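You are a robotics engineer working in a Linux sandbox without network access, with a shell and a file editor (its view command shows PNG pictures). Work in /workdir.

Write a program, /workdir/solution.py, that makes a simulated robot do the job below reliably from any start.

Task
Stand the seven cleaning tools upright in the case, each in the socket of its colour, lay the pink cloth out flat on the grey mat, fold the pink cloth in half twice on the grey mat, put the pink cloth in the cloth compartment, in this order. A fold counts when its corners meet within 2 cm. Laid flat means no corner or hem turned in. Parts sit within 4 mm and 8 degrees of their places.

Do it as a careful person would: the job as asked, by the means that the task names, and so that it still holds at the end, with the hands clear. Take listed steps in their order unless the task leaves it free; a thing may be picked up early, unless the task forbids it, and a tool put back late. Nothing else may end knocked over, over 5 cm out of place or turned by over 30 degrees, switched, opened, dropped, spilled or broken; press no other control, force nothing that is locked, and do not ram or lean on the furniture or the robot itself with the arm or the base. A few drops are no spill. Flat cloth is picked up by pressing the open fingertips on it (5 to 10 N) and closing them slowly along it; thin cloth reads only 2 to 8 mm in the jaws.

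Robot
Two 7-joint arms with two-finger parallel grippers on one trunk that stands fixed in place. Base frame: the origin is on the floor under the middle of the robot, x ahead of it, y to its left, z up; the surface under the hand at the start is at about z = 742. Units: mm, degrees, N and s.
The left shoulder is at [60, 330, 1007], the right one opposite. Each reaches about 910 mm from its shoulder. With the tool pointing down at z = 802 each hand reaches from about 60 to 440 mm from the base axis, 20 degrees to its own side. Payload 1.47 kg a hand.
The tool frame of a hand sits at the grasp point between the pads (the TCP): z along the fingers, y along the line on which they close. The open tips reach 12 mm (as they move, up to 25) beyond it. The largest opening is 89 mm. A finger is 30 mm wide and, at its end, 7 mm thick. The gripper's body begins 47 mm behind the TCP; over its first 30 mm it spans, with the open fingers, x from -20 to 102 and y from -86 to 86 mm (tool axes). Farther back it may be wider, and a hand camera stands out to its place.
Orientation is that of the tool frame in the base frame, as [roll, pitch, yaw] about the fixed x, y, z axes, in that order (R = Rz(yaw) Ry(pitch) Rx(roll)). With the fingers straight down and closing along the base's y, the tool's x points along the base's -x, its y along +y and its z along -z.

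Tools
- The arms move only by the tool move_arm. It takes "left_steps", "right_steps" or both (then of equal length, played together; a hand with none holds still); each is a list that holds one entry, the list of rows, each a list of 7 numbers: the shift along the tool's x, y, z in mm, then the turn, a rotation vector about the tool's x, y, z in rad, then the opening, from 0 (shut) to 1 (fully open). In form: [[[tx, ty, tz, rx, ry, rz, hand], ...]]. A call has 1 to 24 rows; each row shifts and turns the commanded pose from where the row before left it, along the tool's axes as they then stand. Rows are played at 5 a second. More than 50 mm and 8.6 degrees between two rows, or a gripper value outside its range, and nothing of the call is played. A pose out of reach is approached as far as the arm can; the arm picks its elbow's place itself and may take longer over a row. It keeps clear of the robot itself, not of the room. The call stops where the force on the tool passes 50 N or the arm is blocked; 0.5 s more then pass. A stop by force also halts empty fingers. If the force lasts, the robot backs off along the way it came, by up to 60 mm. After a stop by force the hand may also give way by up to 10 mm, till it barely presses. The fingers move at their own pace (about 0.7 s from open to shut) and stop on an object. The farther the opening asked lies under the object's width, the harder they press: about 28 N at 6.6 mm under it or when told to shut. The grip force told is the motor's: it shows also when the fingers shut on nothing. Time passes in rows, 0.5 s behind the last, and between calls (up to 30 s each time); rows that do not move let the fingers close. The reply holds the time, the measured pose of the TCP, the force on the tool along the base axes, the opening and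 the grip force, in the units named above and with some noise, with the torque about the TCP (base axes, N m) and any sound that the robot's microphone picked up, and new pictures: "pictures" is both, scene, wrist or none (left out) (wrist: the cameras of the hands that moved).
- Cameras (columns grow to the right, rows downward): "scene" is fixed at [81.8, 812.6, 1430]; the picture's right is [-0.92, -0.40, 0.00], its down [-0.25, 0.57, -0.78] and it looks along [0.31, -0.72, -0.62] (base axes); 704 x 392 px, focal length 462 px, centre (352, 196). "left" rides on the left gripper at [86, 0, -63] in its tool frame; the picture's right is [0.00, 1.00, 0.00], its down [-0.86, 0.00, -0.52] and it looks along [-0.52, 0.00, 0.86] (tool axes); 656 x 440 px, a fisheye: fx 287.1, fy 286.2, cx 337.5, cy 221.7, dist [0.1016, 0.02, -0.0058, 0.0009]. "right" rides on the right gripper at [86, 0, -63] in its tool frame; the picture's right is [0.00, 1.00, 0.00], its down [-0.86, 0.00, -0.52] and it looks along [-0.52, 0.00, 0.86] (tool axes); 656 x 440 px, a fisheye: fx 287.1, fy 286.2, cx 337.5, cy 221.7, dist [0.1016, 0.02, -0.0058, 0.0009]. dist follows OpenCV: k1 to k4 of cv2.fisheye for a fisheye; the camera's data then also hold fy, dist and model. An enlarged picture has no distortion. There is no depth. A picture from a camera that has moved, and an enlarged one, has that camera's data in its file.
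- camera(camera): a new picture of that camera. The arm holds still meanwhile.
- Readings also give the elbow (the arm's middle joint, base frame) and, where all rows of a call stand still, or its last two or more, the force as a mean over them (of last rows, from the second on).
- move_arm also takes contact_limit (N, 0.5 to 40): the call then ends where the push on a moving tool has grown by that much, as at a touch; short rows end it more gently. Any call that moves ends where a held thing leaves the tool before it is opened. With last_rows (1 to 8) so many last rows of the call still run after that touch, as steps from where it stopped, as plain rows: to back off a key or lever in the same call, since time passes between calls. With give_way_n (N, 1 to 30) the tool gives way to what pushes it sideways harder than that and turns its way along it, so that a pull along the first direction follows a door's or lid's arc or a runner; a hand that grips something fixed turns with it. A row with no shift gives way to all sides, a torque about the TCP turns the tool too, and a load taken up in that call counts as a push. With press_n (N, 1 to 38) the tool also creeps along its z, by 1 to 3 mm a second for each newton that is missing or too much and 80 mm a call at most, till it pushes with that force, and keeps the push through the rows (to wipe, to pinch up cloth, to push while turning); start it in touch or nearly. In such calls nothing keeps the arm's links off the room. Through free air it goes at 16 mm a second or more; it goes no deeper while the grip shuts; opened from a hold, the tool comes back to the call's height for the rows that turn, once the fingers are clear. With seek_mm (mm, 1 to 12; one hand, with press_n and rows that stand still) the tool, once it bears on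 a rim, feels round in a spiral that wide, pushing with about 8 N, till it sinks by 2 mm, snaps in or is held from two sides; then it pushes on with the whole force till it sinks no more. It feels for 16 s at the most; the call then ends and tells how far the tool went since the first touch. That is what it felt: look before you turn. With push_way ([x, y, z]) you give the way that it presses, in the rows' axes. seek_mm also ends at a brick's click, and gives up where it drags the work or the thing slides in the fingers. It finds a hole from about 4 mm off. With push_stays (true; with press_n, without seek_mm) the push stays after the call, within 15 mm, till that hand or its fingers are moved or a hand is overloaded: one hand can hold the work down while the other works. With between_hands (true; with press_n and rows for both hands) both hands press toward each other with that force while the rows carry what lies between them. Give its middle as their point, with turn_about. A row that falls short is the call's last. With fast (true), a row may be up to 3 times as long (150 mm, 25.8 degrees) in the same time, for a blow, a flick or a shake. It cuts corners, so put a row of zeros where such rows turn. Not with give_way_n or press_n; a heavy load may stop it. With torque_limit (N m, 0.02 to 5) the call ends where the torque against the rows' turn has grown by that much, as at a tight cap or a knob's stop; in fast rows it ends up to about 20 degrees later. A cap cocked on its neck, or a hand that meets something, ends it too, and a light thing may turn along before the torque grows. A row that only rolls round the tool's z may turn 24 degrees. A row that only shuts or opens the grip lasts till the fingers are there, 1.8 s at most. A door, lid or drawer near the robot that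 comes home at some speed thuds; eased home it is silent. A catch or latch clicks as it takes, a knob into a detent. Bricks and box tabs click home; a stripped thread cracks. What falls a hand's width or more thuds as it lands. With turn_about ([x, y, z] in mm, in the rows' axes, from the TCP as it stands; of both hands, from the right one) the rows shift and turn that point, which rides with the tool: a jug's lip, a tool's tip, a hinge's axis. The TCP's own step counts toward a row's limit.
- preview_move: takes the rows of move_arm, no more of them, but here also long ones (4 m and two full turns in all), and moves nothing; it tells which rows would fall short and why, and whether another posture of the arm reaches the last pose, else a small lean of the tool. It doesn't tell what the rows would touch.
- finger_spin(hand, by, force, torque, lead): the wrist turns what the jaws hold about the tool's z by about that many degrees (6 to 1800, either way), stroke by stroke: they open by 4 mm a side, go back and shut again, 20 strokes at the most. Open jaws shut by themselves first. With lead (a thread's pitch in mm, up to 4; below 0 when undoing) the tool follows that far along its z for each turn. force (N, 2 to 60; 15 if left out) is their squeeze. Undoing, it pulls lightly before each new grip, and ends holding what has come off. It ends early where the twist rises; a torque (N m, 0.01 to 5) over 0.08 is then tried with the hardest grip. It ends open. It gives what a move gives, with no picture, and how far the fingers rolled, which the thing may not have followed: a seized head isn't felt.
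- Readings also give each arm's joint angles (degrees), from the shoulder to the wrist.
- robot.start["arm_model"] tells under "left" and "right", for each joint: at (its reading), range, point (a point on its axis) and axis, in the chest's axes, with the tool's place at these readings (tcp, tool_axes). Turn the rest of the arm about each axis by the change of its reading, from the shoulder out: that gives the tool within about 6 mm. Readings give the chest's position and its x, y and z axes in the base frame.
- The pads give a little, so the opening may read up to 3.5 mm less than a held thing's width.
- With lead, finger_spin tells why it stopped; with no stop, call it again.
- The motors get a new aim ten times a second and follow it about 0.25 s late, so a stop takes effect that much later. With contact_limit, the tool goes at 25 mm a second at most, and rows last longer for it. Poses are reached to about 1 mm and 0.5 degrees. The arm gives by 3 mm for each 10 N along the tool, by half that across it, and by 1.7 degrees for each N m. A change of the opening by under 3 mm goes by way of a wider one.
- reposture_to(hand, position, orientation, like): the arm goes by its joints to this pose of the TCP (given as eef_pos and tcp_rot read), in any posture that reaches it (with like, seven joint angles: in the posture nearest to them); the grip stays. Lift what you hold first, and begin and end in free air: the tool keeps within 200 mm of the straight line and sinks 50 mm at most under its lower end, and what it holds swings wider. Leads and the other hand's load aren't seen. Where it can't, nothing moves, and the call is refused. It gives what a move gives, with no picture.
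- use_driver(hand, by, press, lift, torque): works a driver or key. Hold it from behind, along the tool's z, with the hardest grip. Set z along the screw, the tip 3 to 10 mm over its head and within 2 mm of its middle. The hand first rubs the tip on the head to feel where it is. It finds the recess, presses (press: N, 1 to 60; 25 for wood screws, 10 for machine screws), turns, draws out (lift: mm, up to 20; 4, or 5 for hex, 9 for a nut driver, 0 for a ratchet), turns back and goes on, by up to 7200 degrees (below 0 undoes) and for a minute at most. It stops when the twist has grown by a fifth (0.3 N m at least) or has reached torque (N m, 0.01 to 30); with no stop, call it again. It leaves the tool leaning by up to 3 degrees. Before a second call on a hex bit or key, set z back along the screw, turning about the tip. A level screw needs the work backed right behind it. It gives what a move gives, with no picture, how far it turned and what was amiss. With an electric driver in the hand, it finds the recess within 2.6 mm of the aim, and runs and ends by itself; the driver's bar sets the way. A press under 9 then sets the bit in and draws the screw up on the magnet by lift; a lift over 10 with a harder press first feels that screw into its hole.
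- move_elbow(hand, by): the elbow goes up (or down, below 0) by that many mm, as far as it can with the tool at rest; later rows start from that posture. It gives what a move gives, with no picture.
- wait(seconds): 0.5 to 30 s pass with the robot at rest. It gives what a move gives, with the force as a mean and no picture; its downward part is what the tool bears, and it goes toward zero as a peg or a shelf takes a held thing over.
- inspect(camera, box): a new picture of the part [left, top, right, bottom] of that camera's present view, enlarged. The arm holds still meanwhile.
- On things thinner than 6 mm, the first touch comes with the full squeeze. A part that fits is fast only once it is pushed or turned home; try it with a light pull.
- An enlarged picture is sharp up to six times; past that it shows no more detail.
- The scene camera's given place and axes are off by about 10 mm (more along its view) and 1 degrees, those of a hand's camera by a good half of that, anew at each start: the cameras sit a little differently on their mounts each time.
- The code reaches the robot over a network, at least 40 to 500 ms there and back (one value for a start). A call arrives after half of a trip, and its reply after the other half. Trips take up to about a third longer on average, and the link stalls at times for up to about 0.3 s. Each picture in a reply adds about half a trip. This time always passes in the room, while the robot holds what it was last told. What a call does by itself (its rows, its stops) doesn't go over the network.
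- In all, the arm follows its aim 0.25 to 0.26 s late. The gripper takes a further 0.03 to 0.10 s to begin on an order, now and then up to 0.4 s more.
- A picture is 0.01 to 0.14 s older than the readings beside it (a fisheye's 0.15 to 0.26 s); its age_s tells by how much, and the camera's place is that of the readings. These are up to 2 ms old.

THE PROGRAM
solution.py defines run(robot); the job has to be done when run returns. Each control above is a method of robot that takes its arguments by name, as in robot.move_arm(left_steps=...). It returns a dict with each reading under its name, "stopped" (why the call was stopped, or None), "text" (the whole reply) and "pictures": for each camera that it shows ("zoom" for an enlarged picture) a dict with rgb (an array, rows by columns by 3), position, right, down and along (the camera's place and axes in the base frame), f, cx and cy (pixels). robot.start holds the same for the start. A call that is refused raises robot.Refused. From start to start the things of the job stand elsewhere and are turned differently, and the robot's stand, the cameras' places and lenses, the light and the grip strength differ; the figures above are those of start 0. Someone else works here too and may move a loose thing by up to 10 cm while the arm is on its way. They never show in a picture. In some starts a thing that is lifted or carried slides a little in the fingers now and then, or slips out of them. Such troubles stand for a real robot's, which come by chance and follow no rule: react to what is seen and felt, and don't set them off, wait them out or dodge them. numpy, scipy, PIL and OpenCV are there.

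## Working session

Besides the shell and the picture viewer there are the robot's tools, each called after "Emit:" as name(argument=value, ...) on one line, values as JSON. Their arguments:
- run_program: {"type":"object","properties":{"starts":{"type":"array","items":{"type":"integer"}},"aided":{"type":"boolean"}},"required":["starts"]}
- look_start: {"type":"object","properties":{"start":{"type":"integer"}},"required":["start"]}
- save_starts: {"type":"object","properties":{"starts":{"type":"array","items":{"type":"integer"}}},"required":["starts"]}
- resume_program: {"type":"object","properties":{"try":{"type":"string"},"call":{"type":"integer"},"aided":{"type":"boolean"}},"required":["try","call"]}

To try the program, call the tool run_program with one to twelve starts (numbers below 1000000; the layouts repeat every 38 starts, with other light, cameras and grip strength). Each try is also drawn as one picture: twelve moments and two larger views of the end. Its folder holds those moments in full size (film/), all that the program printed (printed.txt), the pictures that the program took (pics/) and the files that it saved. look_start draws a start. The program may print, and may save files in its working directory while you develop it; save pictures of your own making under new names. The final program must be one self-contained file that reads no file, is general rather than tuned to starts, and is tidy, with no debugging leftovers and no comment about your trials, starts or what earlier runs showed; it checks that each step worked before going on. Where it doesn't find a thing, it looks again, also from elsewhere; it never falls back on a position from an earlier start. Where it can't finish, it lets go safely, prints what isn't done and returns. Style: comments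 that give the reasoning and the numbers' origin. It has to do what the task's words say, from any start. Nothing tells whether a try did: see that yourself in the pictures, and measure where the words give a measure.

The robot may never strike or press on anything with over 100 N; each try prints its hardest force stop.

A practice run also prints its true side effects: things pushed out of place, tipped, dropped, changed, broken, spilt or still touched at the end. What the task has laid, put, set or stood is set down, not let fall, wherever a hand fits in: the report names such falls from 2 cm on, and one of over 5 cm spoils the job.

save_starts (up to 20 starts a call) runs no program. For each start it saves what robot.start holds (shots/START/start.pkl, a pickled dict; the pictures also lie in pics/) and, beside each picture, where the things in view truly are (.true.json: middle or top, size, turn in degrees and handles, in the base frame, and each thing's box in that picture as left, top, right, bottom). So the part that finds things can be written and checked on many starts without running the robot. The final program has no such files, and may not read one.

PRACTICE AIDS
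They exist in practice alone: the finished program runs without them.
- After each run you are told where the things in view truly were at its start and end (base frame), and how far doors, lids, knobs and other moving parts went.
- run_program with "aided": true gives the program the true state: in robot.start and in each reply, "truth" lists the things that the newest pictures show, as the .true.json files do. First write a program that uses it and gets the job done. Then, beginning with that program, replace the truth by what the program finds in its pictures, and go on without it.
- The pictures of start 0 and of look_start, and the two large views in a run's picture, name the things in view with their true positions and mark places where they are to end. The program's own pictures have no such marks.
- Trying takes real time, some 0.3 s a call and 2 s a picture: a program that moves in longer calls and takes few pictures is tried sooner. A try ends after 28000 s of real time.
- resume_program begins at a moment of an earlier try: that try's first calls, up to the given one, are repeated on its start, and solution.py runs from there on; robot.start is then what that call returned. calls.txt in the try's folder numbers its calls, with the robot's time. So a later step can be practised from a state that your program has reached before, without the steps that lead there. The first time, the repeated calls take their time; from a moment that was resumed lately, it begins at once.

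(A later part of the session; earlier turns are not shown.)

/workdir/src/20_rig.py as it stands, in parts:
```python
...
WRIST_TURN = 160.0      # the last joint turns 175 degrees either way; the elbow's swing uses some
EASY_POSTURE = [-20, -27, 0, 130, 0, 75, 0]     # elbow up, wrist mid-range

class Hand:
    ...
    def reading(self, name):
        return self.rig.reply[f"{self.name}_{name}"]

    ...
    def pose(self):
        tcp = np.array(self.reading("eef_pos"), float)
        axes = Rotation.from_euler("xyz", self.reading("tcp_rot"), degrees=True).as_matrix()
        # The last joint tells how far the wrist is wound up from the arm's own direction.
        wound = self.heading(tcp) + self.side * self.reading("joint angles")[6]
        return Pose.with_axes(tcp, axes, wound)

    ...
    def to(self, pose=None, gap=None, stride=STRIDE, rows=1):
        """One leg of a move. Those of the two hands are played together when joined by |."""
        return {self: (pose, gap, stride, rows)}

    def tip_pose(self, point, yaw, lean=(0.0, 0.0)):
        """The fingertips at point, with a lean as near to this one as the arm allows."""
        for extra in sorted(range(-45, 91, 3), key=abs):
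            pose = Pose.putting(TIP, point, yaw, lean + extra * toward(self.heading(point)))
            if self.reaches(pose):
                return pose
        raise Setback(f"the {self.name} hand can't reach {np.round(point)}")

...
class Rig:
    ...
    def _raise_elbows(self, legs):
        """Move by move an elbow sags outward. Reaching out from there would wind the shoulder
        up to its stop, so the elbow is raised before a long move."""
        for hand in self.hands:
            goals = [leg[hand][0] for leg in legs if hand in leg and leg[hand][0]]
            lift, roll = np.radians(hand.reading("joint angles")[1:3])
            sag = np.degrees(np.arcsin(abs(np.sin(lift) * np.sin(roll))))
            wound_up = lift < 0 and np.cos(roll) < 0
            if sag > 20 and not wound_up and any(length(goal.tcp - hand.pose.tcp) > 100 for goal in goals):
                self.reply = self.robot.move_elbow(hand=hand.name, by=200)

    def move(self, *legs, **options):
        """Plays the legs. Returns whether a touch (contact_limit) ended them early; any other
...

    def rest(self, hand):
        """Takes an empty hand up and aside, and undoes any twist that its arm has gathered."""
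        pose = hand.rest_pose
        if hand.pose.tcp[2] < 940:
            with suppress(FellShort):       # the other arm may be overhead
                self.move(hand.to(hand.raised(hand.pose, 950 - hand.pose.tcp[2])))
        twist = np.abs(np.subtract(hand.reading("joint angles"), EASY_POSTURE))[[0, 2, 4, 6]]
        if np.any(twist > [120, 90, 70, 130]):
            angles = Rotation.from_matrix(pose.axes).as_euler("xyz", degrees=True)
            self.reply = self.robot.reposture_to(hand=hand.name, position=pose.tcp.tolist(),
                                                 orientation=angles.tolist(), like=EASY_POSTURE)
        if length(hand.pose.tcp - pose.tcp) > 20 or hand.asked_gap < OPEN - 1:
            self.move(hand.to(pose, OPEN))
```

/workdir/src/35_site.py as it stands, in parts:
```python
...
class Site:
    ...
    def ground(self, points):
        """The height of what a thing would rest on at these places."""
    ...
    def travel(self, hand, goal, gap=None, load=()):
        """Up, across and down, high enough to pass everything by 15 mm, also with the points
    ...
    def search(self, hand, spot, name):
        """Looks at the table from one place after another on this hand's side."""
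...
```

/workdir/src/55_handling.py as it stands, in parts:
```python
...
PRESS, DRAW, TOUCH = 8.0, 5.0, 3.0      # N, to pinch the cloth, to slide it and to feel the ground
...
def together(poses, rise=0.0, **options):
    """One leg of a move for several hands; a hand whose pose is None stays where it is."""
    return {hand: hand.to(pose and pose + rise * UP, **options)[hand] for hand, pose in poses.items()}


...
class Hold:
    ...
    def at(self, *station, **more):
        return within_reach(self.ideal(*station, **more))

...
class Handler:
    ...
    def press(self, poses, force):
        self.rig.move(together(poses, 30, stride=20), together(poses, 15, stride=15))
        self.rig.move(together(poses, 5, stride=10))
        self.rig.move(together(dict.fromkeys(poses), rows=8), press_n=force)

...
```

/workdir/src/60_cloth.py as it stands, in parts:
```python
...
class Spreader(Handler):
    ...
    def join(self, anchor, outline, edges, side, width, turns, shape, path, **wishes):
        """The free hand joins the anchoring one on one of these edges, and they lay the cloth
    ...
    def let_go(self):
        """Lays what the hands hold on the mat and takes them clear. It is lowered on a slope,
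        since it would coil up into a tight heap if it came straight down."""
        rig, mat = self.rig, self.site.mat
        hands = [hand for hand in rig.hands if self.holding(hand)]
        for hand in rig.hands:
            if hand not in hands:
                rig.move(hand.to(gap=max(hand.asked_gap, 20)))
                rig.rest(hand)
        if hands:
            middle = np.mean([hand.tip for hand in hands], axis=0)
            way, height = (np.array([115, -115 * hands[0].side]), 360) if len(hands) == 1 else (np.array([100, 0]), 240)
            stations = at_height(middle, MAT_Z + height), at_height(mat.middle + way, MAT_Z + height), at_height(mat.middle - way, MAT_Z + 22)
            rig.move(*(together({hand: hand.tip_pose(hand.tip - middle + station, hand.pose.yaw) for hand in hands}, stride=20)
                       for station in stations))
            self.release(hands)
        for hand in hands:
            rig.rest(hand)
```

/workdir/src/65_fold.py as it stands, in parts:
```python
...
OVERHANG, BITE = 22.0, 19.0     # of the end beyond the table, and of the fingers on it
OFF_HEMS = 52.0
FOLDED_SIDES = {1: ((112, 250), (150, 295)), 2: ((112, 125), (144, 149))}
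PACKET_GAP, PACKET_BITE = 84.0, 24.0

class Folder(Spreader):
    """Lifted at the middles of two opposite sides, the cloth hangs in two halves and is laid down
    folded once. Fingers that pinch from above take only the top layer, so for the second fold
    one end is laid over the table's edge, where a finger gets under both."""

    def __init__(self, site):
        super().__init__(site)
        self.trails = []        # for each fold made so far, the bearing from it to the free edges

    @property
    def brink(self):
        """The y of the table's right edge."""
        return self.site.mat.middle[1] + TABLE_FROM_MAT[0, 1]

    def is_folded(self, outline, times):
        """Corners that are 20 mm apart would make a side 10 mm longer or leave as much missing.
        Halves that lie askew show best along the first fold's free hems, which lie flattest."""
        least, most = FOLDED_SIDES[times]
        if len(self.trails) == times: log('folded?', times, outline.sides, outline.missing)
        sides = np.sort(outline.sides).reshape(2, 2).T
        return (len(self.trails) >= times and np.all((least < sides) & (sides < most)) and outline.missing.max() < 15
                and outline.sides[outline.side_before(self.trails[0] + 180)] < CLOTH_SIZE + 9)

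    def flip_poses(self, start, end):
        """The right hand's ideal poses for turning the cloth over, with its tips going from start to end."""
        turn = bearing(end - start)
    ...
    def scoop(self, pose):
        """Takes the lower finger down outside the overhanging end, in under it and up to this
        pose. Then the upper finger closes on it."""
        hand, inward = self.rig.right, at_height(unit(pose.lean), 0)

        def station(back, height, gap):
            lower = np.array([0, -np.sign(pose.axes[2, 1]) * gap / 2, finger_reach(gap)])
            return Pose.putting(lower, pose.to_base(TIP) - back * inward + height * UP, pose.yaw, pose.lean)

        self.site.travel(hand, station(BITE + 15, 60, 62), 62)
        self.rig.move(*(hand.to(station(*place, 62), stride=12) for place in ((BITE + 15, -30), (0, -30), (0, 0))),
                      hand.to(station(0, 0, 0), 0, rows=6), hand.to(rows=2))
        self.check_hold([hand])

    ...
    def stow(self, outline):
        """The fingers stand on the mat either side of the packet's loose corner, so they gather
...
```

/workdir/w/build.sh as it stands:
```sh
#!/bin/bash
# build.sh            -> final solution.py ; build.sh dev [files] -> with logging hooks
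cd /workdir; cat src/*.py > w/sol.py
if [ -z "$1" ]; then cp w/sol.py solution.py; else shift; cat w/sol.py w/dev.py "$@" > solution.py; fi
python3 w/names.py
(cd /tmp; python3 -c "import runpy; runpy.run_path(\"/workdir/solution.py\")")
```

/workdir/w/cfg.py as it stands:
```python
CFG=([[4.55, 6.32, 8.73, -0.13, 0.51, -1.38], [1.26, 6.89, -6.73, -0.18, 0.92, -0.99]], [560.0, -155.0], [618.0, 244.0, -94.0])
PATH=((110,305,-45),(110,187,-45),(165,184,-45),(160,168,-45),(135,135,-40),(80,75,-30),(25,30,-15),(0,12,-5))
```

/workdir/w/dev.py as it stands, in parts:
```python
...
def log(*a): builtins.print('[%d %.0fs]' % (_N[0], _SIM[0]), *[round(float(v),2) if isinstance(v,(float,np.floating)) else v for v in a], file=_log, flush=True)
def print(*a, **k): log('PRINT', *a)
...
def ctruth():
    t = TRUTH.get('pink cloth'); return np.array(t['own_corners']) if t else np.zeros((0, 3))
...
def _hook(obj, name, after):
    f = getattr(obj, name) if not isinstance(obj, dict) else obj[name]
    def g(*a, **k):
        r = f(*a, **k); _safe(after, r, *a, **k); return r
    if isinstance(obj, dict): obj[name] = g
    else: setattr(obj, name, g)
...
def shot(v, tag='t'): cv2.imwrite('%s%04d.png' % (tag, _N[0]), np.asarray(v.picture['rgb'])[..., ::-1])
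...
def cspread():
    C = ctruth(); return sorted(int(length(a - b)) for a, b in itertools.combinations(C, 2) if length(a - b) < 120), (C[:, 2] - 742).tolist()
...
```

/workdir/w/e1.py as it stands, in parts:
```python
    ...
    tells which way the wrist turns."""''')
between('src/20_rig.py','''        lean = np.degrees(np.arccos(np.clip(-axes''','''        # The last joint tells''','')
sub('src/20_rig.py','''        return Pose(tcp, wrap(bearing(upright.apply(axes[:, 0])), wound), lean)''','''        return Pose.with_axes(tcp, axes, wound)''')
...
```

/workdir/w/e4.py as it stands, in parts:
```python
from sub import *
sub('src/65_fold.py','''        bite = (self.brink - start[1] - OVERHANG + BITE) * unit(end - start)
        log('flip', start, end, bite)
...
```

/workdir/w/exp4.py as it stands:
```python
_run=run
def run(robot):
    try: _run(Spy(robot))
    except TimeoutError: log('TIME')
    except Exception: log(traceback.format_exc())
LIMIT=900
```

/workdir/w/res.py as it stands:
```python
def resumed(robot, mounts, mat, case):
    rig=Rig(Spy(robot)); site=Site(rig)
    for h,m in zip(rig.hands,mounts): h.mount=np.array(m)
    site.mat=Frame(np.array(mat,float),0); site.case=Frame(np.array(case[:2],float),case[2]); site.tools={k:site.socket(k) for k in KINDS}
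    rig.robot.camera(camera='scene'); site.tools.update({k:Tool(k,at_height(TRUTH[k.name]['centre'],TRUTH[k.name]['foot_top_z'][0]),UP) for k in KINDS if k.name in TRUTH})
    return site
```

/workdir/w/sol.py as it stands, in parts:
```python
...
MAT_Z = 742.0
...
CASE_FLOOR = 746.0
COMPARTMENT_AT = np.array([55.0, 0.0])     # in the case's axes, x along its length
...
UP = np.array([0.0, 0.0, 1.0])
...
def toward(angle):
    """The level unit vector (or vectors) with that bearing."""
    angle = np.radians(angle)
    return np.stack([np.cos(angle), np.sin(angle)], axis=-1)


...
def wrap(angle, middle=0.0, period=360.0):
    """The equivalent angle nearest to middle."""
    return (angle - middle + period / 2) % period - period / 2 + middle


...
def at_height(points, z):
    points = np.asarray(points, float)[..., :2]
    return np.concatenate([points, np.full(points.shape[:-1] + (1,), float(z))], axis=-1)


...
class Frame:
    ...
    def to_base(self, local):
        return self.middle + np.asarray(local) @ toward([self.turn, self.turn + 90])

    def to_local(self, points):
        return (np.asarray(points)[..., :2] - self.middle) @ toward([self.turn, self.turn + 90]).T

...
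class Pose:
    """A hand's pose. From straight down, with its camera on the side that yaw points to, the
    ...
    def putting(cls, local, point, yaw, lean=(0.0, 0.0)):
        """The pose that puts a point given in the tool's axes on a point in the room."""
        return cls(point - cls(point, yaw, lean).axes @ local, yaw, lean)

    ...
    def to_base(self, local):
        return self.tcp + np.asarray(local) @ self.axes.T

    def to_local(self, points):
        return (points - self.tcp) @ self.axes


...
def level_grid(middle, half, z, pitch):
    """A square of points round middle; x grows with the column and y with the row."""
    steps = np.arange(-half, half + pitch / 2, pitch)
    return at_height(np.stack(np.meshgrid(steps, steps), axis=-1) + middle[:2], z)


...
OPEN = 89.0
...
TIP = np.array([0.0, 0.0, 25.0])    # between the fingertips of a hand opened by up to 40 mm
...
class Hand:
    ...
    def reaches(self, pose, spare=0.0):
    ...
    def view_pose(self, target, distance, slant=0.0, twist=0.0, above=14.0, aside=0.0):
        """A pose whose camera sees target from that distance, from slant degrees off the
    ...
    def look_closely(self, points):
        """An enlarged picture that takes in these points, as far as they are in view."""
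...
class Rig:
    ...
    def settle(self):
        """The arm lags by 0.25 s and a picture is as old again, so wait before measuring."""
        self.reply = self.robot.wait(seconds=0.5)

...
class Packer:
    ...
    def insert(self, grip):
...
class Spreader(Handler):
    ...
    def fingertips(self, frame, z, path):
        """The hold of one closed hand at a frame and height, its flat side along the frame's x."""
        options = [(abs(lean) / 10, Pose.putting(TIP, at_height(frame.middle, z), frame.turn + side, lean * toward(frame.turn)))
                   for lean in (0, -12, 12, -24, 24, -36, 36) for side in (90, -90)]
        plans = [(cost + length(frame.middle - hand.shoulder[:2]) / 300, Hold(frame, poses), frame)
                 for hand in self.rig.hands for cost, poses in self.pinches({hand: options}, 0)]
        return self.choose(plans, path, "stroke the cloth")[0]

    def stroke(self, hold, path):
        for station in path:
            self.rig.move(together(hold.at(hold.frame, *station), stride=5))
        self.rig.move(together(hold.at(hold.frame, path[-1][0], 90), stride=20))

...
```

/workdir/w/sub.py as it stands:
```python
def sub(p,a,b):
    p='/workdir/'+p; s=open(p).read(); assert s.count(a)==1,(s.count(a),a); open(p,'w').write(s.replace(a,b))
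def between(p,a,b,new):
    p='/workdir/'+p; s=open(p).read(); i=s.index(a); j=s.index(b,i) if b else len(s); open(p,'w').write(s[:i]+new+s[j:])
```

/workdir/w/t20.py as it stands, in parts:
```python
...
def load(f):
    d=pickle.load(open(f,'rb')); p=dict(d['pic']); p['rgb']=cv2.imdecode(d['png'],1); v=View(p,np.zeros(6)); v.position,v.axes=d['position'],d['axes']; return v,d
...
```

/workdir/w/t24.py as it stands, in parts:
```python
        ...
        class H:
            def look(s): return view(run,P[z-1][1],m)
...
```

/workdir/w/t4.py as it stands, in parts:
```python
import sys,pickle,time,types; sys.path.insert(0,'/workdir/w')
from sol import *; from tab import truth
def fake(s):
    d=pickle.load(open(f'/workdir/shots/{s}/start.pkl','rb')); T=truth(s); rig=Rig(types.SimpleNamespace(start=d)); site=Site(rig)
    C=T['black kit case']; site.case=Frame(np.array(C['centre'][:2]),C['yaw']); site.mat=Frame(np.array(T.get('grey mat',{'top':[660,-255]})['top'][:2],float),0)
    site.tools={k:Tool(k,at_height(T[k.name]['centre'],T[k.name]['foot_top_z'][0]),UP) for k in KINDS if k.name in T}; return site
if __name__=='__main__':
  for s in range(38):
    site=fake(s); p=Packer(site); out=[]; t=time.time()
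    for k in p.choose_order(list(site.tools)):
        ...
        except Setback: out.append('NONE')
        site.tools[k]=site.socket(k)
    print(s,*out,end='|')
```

```bash
cd /workdir; python3 - <<'E'
import sys; sys.path.insert(0,'w')
from sub import sub
sub('src/60_cloth.py','''            rig.move(*(together({hand: hand.tip_pose(hand.tip - middle + station, hand.pose.yaw) for hand in hands}, stride=20)
                       for station in stations))
''','''            for poses in [{hand: hand.tip_pose(hand.tip - middle + station, hand.pose.yaw) for hand in hands} for station in stations]:
                with suppress(FellShort):       # the next station is nearer
                    rig.move(together(poses, stride=20))
''')
sub('src/20_rig.py','''            angles = Rotation.from_matrix(pose.axes).as_euler("xyz", degrees=True)
            self.reply = self.robot.reposture_to(hand=hand.name, position=pose.tcp.tolist(),
                                                 orientation=angles.tolist(), like=EASY_POSTURE)
''','''            self.untwist(hand, pose)
''')
sub('src/20_rig.py','''    def rest(self, hand):
''','''    def untwist(self, hand, pose, posture=EASY_POSTURE):
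        """Goes to a pose in free air, with the joints as near to that posture as they can be."""
        angles = Rotation.from_matrix(pose.axes).as_euler("xyz", degrees=True)
        self.reply = self.robot.reposture_to(hand=hand.name, position=pose.tcp.tolist(),
                                             orientation=angles.tolist(), like=list(posture))

    def rest(self, hand):
''')
sub('src/20_rig.py','EASY_POSTURE = [-20, -27, 0, 130, 0, 75, 0] ','EASY_POSTURE = (-20, -27, 0, 130, 0, 75, 0) ')
sub('src/20_rig.py','''            wound_up = lift < 0 and np.cos(roll) < 0
            if sag > 20 and not wound_up and''','''            if sag > 20 and not hand.wound_up and''')
sub('src/20_rig.py','''    @property
    def rest_pose(self):
''','''    @property
    def wound_up(self):
        """Whether the shoulder has swung round the long way, which leaves it little travel."""
        lift, roll = self.reading("joint angles")[1:3]
        return lift < 0 and abs(roll) > 90

    @property
    def rest_pose(self):
''')
sub('src/65_fold.py','''        self.site.travel(hand, station(BITE + 15, 60, 62), 62)
''','''        ready = station(BITE + 15, 60, 62)
        self.site.travel(hand, ready, 62)
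        if hand.wound_up:
            self.rig.move(hand.to(ready + 70 * UP))
            self.rig.untwist(hand, ready + 60 * UP, SCOOP_POSTURE)
            self.rig.move(hand.to(ready, stride=25))
''')
sub('src/65_fold.py','''OFF_HEMS = 52.0
''','''OFF_HEMS = 52.0
SCOOP_POSTURE = (-10, 28, -30, 130, 60, 100, -78)       # elbow up, fingers pointing in from the right
''')
E
sed -n 1,11p w/hooks.py | cut -c1-250; cat > w/se.py <<'E'
import sys,re,glob,numpy as np
np.set_printoptions(precision=0,suppress=True,linewidth=200)
def rot(P,t):
    t=np.radians(t); return np.c_[P[:,0]*np.cos(t)+P[:,1]*np.sin(t),-P[:,0]*np.sin(t)+P[:,1]*np.cos(t),P[:,2]]
def mx(P): return np.linalg.norm(P[:,None]-P,axis=-1).max()
f=lambda P:' '.join('(%3d,%3d,%2d)'%tuple(np.round(p)) for p in P[1:]-P[0])
A=[];B=[]
for r in sys.argv[1:]:
  for d in sorted(glob.glob(f'/workdir/runs/{r}*')):
    L=open(d+'/log.txt').read()
    if 'STOWED' not in L: continue
    L=L[L.rindex('] stow '):]
    m=re.match(r'\] stow (?:\[-?1\] )?\[[^]]*\] (\S+) (\S+) \S+ (\S+) \[np.float64\(([\d.]+)',L)
    t0,t1=float(m[1]),float(m[2])
    P=np.array(eval(re.search(r'PATTED max \d+ (\[.*\]\])',L)[1]),float); H=np.array(eval(re.search(r'hang max \d+ (\[.*\]\])',L)[1]),float)
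    S=np.array(eval(re.findall(r'truth (\[.*\]\])',L[:L.index('STOWED')])[-1]),float)
    g=re.search(r'pinched . (\S+)',L)[1]
    o=np.argsort(P[:,2]); P,H,S=rot(P[o],t0),H[o],rot(S[o],t1)
    print(d.split('/')[-1].replace('_start','_').ljust(7),m[4][:3],g,'P%3d'%mx(P),f(P),'|H%3d'%mx(H),H[0,2]-H[1:,2],'|S%3d'%mx(S),f(S)); A.append(P[1:]-P[0]); B.append(S[1:]-S[0])
print(np.mean(A,0).ravel(),np.mean(B,0).ravel(),np.std(np.subtract(B,A),0).ravel())
E
python3 w/se.py 081 082 083 084 085 087
```

```text
def keep(v,h,tag='p',**k):
    pickle.dump(dict(pic={k: x for k, x in v.picture.items() if k != 'rgb'}, png=cv2.imencode('.png', v.picture['rgb'])[1], position=v.position, axes=v.axes, white=v.white, tip=h.tip, yaw=h.pose.yaw, truth=ctruth(), **k), open(tag+'%04d.pkl' % _N[0],
_LAST=[None]; _HOLD=[None]; _BOOK=[None]
def rel(site,name,goal,hands=None):
    if hands:
        T=np.array([h.tip for h in hands]); sceneshot(site, np.r_[T+[100,100,30],T-[100,100,-30],at_height(T+[100,100,0],742),at_height(T-[100,100,0],742)])
    else: site.rig.robot.camera(camera='scene')
    C=ctruth(); log(name,'max',max(cspread()[0],default=0),np.c_[goal.to_local(C),C[:,2]-742].round().astype(int).tolist(),'top',TRUTH['pink cloth']['top_z']-742)
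_pre(Handler,'lay',lambda s,hold,g,path:path==PACKET_PATH and (_HOLD.__setitem__(0,(hold,g)),rel(s.site,'hang',hold.frame,list(hold.poses))))
_hook(Handler,'lay',lambda r,s,hold,g,path:path==FOLD_PATH and rel(s.site,'ONCE',g))
_hook(Folder,'fold_once',lambda r,s,o:rel(s.site,'FOLDED',s.site.mat))Traceback (most recent call last):
  File "/workdir/w/se.py", line 14, in <module>
    t0,t1=float(m[1]),float(m[2])
                ~^^^
TypeError: 'NoneType' object is not subscriptable
```

```bash
cd /workdir; sed -i 's/^    t0,t1=float/    if not m or "PATTED" not in L: continue\n    t0,t1=float/' w/se.py; python3 w/se.py 078 079 080 081 082 083 084 085 087; grep -h "\] stow " runs/08[1-5]*/log.txt | cut -c1-100 | awk 'NR%6==1'
```

```text
087_45  3.0 4.4 P 13 ( -5,  5, 0) ( -5, -6, 6) (  1,  4,11) |H 40 [-12. -21. -40.] |S 23 ( -4,  6, 1) (  5,-11, 1) ( 10, -7,14)
087_66  3.0 5.8 P 10 (  0,  0, 2) (  2, -5, 9) (  1, -1, 9) |H 11 [ -7.  -9. -11.] |S 21 (  6, -8, 5) ( 10,-18, 8) (  8, -8,11)
087_67  3.0 5.7 P 11 (  7,  6, 7) (  6,  2, 8) (  3, -1, 8) |H 32 [-25. -31. -20.] |S 14 (  9,  6, 9) ( 11,  1, 9) (  1,  3, 7)
087_68  3.0 7.0 P 15 (  4,  2, 2) (  4, -2, 4) (  6, -2,14) |H 19 [-18. -13. -18.] |S 14 ( -2, 12, 4) (  1,  5, 5) (  1, -2, 8)
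087_69  3.0 6.1 P 10 ( -2,  4, 1) ( -2,  2, 3) ( -4, -1,10) |H 19 [-12. -12. -15.] |S 18 (  2, 18, 3) (  4, 13, 3) (  2,  6, 9)
087_72  3.0 6.4 P 10 (  1,  2, 2) (  3,  2, 5) (  1,  2,10) |H 32 [-22. -29. -31.] |S 36 (  2,  0, 5) ( 13,  5, 8) ( 31,-16,12)
087_88  3.0 4.6 P 17 (  1,  1, 2) ( -3, -7,10) ( -3,-12,13) |H 27 [-12. -24. -27.] |S 22 ( -6,  7, 0) ( -6,-11, 3) ( -7,-14, 5)
087_91  3.0 5.0 P 11 (  1, -1, 2) (  5,  0, 5) ( 10,  3, 5) |H 19 [-16. -19. -13.] |S 17 (  2, -4,10) ( 12, -6,12) ( 12, -5,11)
087_94  2.9 7.1 P 10 (  0,  1, 8) (  2, -2,10) (  4,  0,10) |H 18 [ -1.  -6. -15.] |S 18 (  9,  9, 0) (  5,  2, 6) (  8,-10, 2)
[ 1.  2.  3.  1. -2.  7.  2. -1. 10.] [ 2.  5.  4.  6. -2.  6.  7. -6.  9.] [ 5.  7.  4.  5.  7.  4. 10.  7.  5.]
[581 1001s] stow -49.67 -131.93 -135.0 1 [np.float64(0.0)] [np.float64(0.0), np.float64(0.0), np.flo
[376 690s] stow -47.41 -123.16 -135.0 1 [np.float64(10.0)] [np.float64(0.0), np.float64(0.0), np.flo
```

```bash
cd /workdir; ls runs | grep -E "^0(5|6|7|8)" | cut -d_ -f1 | uniq -c | tr '\n' ' '; python3 w/mont.py 4 480 runs/087_start{45,66,72,67}/h0*.png  $(for s in 45 66 72 67; do ls runs/087_start$s/s0*.png | tail -1; done)
```

```text
      1 050       1 051       1 052       1 053       1 054       1 055       1 056       1 057       9 058       1 059       1 060       1 061      10 062       1 063      12 064       1 065       1 066       1 067       1 068       1 069       1 070       1 071       1 072       1 073       1 074       1 075       1 076      12 077       1 078       1 079       1 080      12 081       8 082       1 083       1 084       1 085      12 086      12 087 
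```

View /workdir/w/a.png

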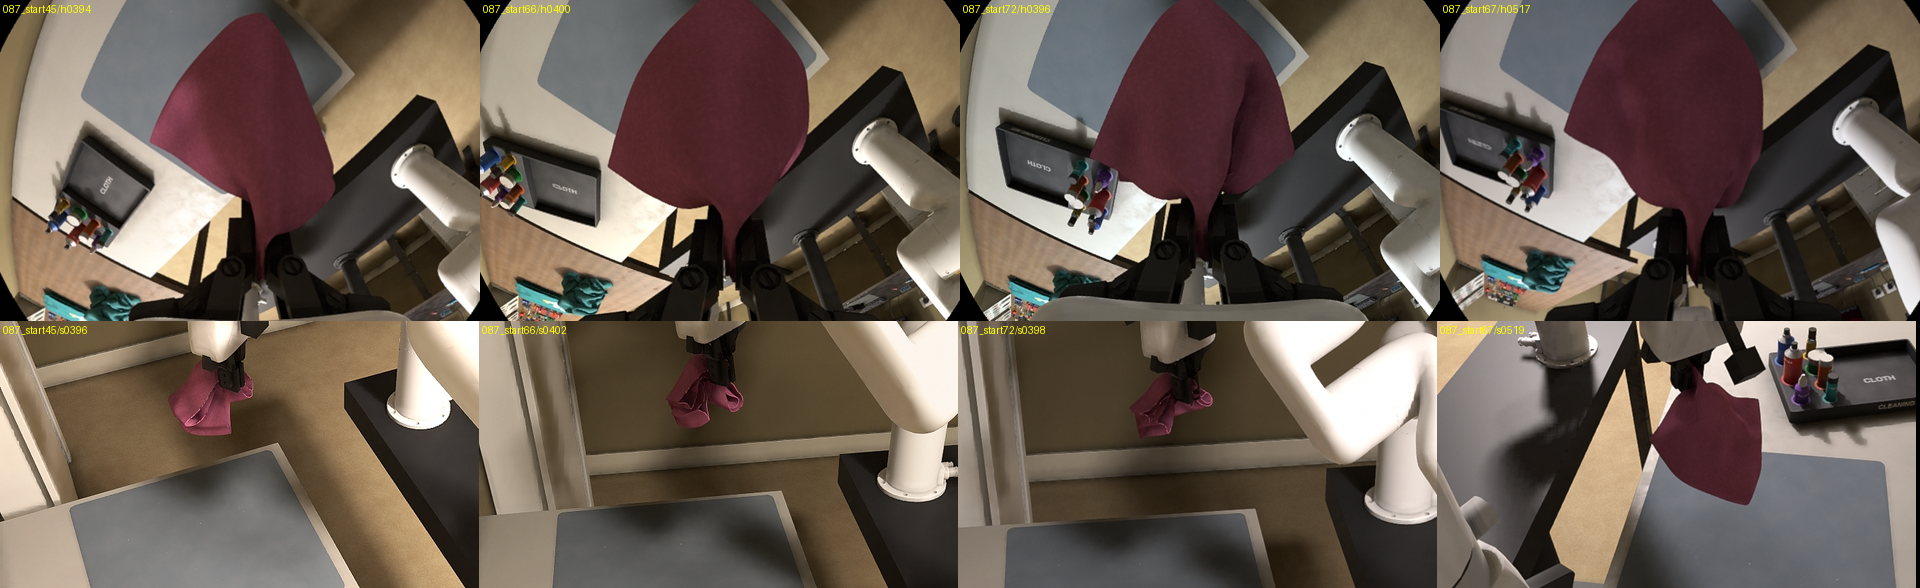

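```bash
cd /workdir; cat > w/t25.py <<'E'
import pickle,glob,re,numpy as np,sys
for d in sorted(glob.glob('/workdir/runs/087*')):
    h=glob.glob(d+'/h0*.pkl')
    if not h: continue
    D=pickle.load(open(h[0],'rb')); L=open(d+'/log.txt').read(); L=L[L.rindex('] stow '):]
    t0=float(re.match(r'\] stow (?:\[-?1\] )?\[[^]]*\] (\S+)',L)[1])
    P=np.array(eval(re.search(r'PATTED max \d+ (\[.*\]\])',L)[1]),float); o=np.argsort(P[:,2])
    r,dn,al=D['axes']; z=-0.52*dn+0.86*al; x=-0.86*dn-0.52*al; t=np.array([np.cos(np.radians(t0)),np.sin(np.radians(t0)),0])
    x*=np.sign(x@t); y=np.cross(-z,x)
    print(d[-8:],((np.array(D['truth'])[o]-D['tip'])@np.array([x,y,-z]).T).round().astype(int).tolist(), re.search(r'pinched . (.*)',L)[1], re.findall(r'folded\? 2 (.*)',open(d+'/log.txt').read())[-1])
E
python3 w/t25.py; cat > w/t26.py <<'E'
import sys; sys.path.insert(0,'/workdir/w')
from t4 import *
for n in range(38):
    s=fake(n); c=s.case; out=[]
    for hand in s.rig.hands:
        ok=[]
        for k in range(4):
            tr=c.turn+90*k; tip=c.to_base(COMPARTMENT_AT)-50*toward(tr)
            ls=[l for l in (35,45,55,65) if any(hand.reaches(Pose.putting(TIP,at_height(tip,766),tr+a,l*toward(tr))) for a in (90,-90))]
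            if ls: ok.append((k*90,int(wrap(tr)),ls[0],ls[-1]))
        out.append(ok)
    print(n,c.to_base(COMPARTMENT_AT).round(),'R',out[1])
E
w/build.sh dev w/hooks.py w/exp4.py; cd w; python3 t26.py
```

```text
_start45 [[-5, 0, 4], [-10, 1, 16], [-5, -1, 25], [-1, 1, 44]] 4.4 corner [-5.3  0.7 -4.2] [141.  127.4 130.9 146.2] [10.3  4.6  1.8  6.2]
_start66 [[-16, 1, 16], [-16, 2, 23], [-15, -2, 25], [-14, -1, 27]] 5.8 corner [-15.4  -1.8 -17. ] [128.3 139.1 128.3 139.8] [3.1 1.4 0.5 1.4]
_start67 [[-14, 2, 10], [-6, 2, 36], [-10, -2, 42], [-16, -2, 30]] 5.7 corner [-14.9  -1.3  -9.2] [142.7 140.3 137.6 139.6] [2.  1.7 1.5 1.2]
_start68 [[-17, 2, 14], [-14, 2, 33], [-13, 1, 28], [-14, -1, 33]] 7.0 corner [-16.7  -2.4 -12.9] [139.1 140.1 120.2 140.1] [3.  3.6 0.1 1.2]
_start69 [[-9, 0, 13], [-13, 2, 26], [-15, 0, 26], [-19, -2, 30]] 6.1 corner [ -8.7  -0.5 -12.4] [144.4 139.8 142.2 141.6] [3.  1.2 4.1 0.4]
_start72 [[-14, 7, -7], [-26, -2, 14], [-21, 0, 21], [-21, -2, 23]] 6.4 corner [-15.4  -6.4   7.3] [128.8 136.  124.3 141.4] [2.7 1.4 0.5 0.5]
_start88 [[0, -2, -1], [-6, 1, 11], [-7, 1, 23], [-9, -1, 25]] 4.6 corner [-0.2  1.7  1.3] [137.1 139.1 141.1 140.4] [3.2 1.7 0.8 4.1]
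_start91 [[-17, 1, 14], [-16, 1, 31], [-16, -2, 34], [-12, -1, 28]] 5.0 corner [-17.6  -0.5 -14.4] [128.  138.2 125.9 139.6] [2.3 1.2 2.2 0.7]
_start94 [[-17, 3, 25], [-14, -1, 26], [-15, 0, 31], [-7, -1, 41]] 7.1 corner [-14.5   1.1 -25.9] [127.3 138.8 125.3 141. ] [2.3 1.6 1.9 0.9]
0 [595. 181.] R [(0, 2, 35, 65), (90, 92, 35, 65)]
1 [708. 228.] R [(90, 73, 35, 55)]
2 [664. 340.] R []
3 [727. 327.] R []
4 [758. 340.] R []
5 [729. 304.] R []
6 [694. 342.] R [(90, 70, 65, 65)]
7 [614. 189.] R [(90, -4, 35, 65), (180, 86, 35, 65)]
8 [662. 232.] R [(90, 2, 35, 65), (180, 92, 35, 65)]
9 [594. 167.] R [(90, 15, 35, 35), (180, 105, 35, 65)]
10 [664. 226.] R [(180, 72, 35, 45)]
11 [745. 373.] R []
12 [593. 145.] R [(90, -21, 35, 65)]
13 [466. 285.] R [(270, -14, 35, 65)]
14 [709. 283.] R [(90, 50, 35, 35)]
15 [713. 283.] R [(90, 66, 45, 45)]
16 [699. 163.] R [(270, 11, 35, 35)]
17 [714. 281.] R [(90, 49, 35, 35)]
18 [543. 270.] R [(0, 71, 35, 35)]
19 [632. 400.] R []
20 [602. 246.] R [(90, 7, 35, 65), (180, 97, 35, 65)]
21 [689. 246.] R [(0, 31, 35, 35)]
22 [802. 231.] R []
23 [567. 169.] R [(90, 0, 35, 65), (180, 90, 35, 65)]
24 [781. 229.] R []
25 [712. 265.] R [(180, 8, 45, 65)]
26 [727. 358.] R []
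27 [726. 426.] R []
28 [570. 252.] R [(180, 21, 35, 35), (270, 111, 35, 65)]
29 [704. 302.] R [(0, 17, 55, 65)]
30 [672. 355.] R []
31 [665. 462.] R []
32 [589. 375.] R [(0, 94, 65, 65)]
33 [672. 155.] R [(0, 3, 35, 45), (90, 93, 35, 65)]
34 [620. 201.] R [(0, 16, 35, 35), (90, 106, 35, 65)]
35 [612. 304.] R [(270, 86, 35, 65)]
36 [639. 217.] R [(90, -9, 35, 65), (180, 81, 35, 65)]
37 [621. 187.] R [(90, -23, 35, 65), (180, 67, 35, 35)]
```

```bash
cd /workdir; cat w/mkcfg.py; for s in 45 66 72 88; do echo == $s; T=$(grep -B12 "\] stow " runs/087_start$s/log.txt | grep FOLDED | sed -E 's/\[[0-9]+ ([0-9]+)s.*/\1/'); echo $T; grep -E " ($T|$((T-1))|$((T+1)))\.[0-9]" runs/087_start$s/calls.txt | cut -c1-80 | head -4; python3 w/mkcfg.py 087_start$s >/dev/null; head -1 w/cfg.py; done; sed -n '/def fingertips/,/def smooth/p' src/60_cloth.py; grep -n "def shot\|def sceneshot" -A8 w/dev.py | cut -c1-200
```

```text
"""mkcfg.py RUN_startS -> w/cfg.py with the mounts, mat and case of that run (for resume experiments)"""
import sys,re; sys.path.insert(0,'/workdir/w'); from tab import truth
r=sys.argv[1]; T=truth(int(r.split('start')[1])%38); C=T['black kit case']
m=[eval(x) for x in re.findall(r'\] mount (\[[^]]*\])',open(f'/workdir/runs/{r}/log.txt').read())][:2]
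open('/workdir/w/cfg.py','w').write('CFG=%r\n'%((m,T.get('grey mat',{'top':[660,-255]})['top'][:2],C['centre'][:2]+[C['yaw']]),))
== 45
605
364 604.1 s move_arm
365 605.4 s move_arm
366 605.5 s camera
CFG=([[-7.07, -4.42, -9.7, -0.27, 0.46, -0.1], [-1.23, -2.15, -1.1, -0.12, 0.36, 0.23]], [560.0, -155.0], [618.0, 244.0, -94.0])
== 66
741
370 741.0 s move_arm
371 741.3 s camera
CFG=([[-0.43, -1.73, 4.53, -0.34, -0.32, 0.14], [1.87, 3.43, -2.78, -0.24, -0.18, 0.1]], [510.0, -155.0], [621.0, 272.0, -159.0])
== 72
608
366 607.9 s move_arm
367 608.0 s camera
368 609.3 s move_elbow
CFG=([[3.16, 4.57, -6.27, -0.17, -0.27, -0.03], [1.0, -3.99, -2.93, -0.59, 0.04, 0.47]], [510.0, -155.0], [567.0, 186.0, 16.0])
== 88
733
418 733.2 s move_arm
419 733.4 s camera
CFG=([[-8.91, -2.18, -4.4, 0.67, 0.11, -0.07], [0.86, -0.39, 10.5, -0.03, 0.18, -0.58]], [510.0, -155.0], [613.0, 196.0, -111.0])
    def fingertips(self, frame, z, path):
        """The hold of one closed hand at a frame and height, its flat side along the frame's x."""
        options = [(abs(lean) / 10, Pose.putting(TIP, at_height(frame.middle, z), frame.turn + side, lean * toward(frame.turn)))
                   for lean in (0, -12, 12, -24, 24, -36, 36) for side in (90, -90)]
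        plans = [(cost + length(frame.middle - hand.shoulder[:2]) / 300, Hold(frame, poses), frame)
                 for hand in self.rig.hands for cost, poses in self.pinches({hand: options}, 0)]
        return self.choose(plans, path, "stroke the cloth")[0]

    def stroke(self, hold, path):
        for station in path:
            self.rig.move(together(hold.at(hold.frame, *station), stride=5))
        self.rig.move(together(hold.at(hold.frame, path[-1][0], 90), stride=20))

    def smooth_corners(self, outline):
74:def shot(v, tag='t'): cv2.imwrite('%s%04d.png' % (tag, _N[0]), np.asarray(v.picture['rgb'])[..., ::-1])
75-def tipshot(hand): hand.rig.settle(); shot(hand.look_closely(hand.pose.to_base(TIP + np.array([[0, -55, -30], [30, 75, 45]]))))
76:def sceneshot(site, pts):
77-    rig=site.rig
78-    if not hasattr(site,'sv'): site.sv=View(rig.robot.camera(camera='scene')['pictures']['scene'],np.zeros(6))
79-    p=np.clip(site.sv.project(pts),0,site.sv.size-1); shot(View(rig.robot.inspect(camera='scene',box=[int(v) for v in (*p.min(0),*p.max(0))])['pictures']['zoom'],np.zeros(6)),'s')
80-def _after_pinch(r, s, poses, *a, **k):
81-    for h in poses:
82-        tipshot(h); log('pinched', h.name[0], h.gap, 'corner', min((h.pose.to_local(c) - TIP for c in ctruth()), key=length, default=None))
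83-def _mark(s, hold, o, *a):
84-    o._marks = list(hold.poses.values()); hasattr(o, '_dev') and _draw(o)
```

```bash
cd /workdir; cat > w/cfgs.py <<'E'
CFGS={605:([[-7.07, -4.42, -9.7, -0.27, 0.46, -0.1], [-1.23, -2.15, -1.1, -0.12, 0.36, 0.23]], [560.0, -155.0], [618.0, 244.0, -94.0]),
741:([[-0.43, -1.73, 4.53, -0.34, -0.32, 0.14], [1.87, 3.43, -2.78, -0.24, -0.18, 0.1]], [510.0, -155.0], [621.0, 272.0, -159.0]),
608:([[3.16, 4.57, -6.27, -0.17, -0.27, -0.03], [1.0, -3.99, -2.93, -0.59, 0.04, 0.47]], [510.0, -155.0], [567.0, 186.0, 16.0]),
733:([[-8.91, -2.18, -4.4, 0.67, 0.11, -0.07], [0.86, -0.39, 10.5, -0.03, 0.18, -0.58]], [510.0, -155.0], [613.0, 196.0, -111.0])}
def cfg(robot): return CFGS[min(CFGS,key=lambda t:abs(t-robot.start['time_s']))]
_ORDER=[None]
def layers(site,name,goal):
    site.rig.robot.camera(camera='scene'); C=ctruth()
    if _ORDER[0] is None: _ORDER[0]=np.argsort(C[:,2])
    C=C[_ORDER[0]]; log('ST',name,max(cspread()[0]),np.c_[goal.to_local(C),C[:,2]-site.ground(C[:1])[0]].round().astype(int).tolist(),TRUTH['pink cloth']['top_z']-746)
E
cat > w/exp26.py <<'E'
def run(robot):
    site=resumed(robot,*cfg(robot)); f=Folder(site); rig=site.rig; hand=rig.left
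    def photo(goal):
        rig.move(hand.to(hand.view_pose(at_height(goal.to_base((25,0)),755),230,25),OPEN)); rig.settle(); shot(hand.look_closely(level_grid(goal.to_base((35,0)),65,755,65)),'z')
    old=Folder.pat
    def pat(s,hold,goal,ground=MAT_Z):
        if ground==MAT_Z:
            old(s,hold,goal); return layers(site,'before',goal)
        layers(site,'released',goal); photo(goal)
        path=[(b,0) for b in (66,42,18,-4)]
        h=s.fingertips(goal,CASE_FLOOR,path)
        for hd,pose in h.at(goal,path[0][0],50).items(): site.travel(hd,pose,0)
        for st in path:
            poses=h.at(goal,*st); s.press(poses,DRAW); rig.move(together(poses,35,stride=10)); layers(site,'pat%d'%st[0],goal)
        rig.move(together(poses,90)); photo(goal)
        for hd,pose in h.at(goal,70,50).items(): site.travel(hd,pose,0)
        s.stroke(h,((70,30),(70,7),(-15,7))); layers(site,'stroked',goal); photo(goal)
    Folder.pat=pat
    _hook(Handler,'lay',lambda r,s,h,g,p:layers(site,'laid',g))
    try:
        o=f.look(); f.trails=[180,90]; f.stow(o)
    except Exception:
        log(traceback.format_exc())
E
w/build.sh dev w/cfgs.py w/res.py w/hooks.py w/exp26.py; grep -h "\] fold \[" runs/087_start{45,66,72,88}/log.txt
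```

```text
[322 514s] fold [-52.  -76.5] 180 1 [11, 11] 15.0
[326 637s] fold [-52.  -76.5] 180 1 [12, 12] 6.0
[323 516s] fold [-52.  -76.5] 180 1 [12, 12] 6.0
[377 634s] fold [-52.  -76.5] 180 1 [12, 12] 6.0
```

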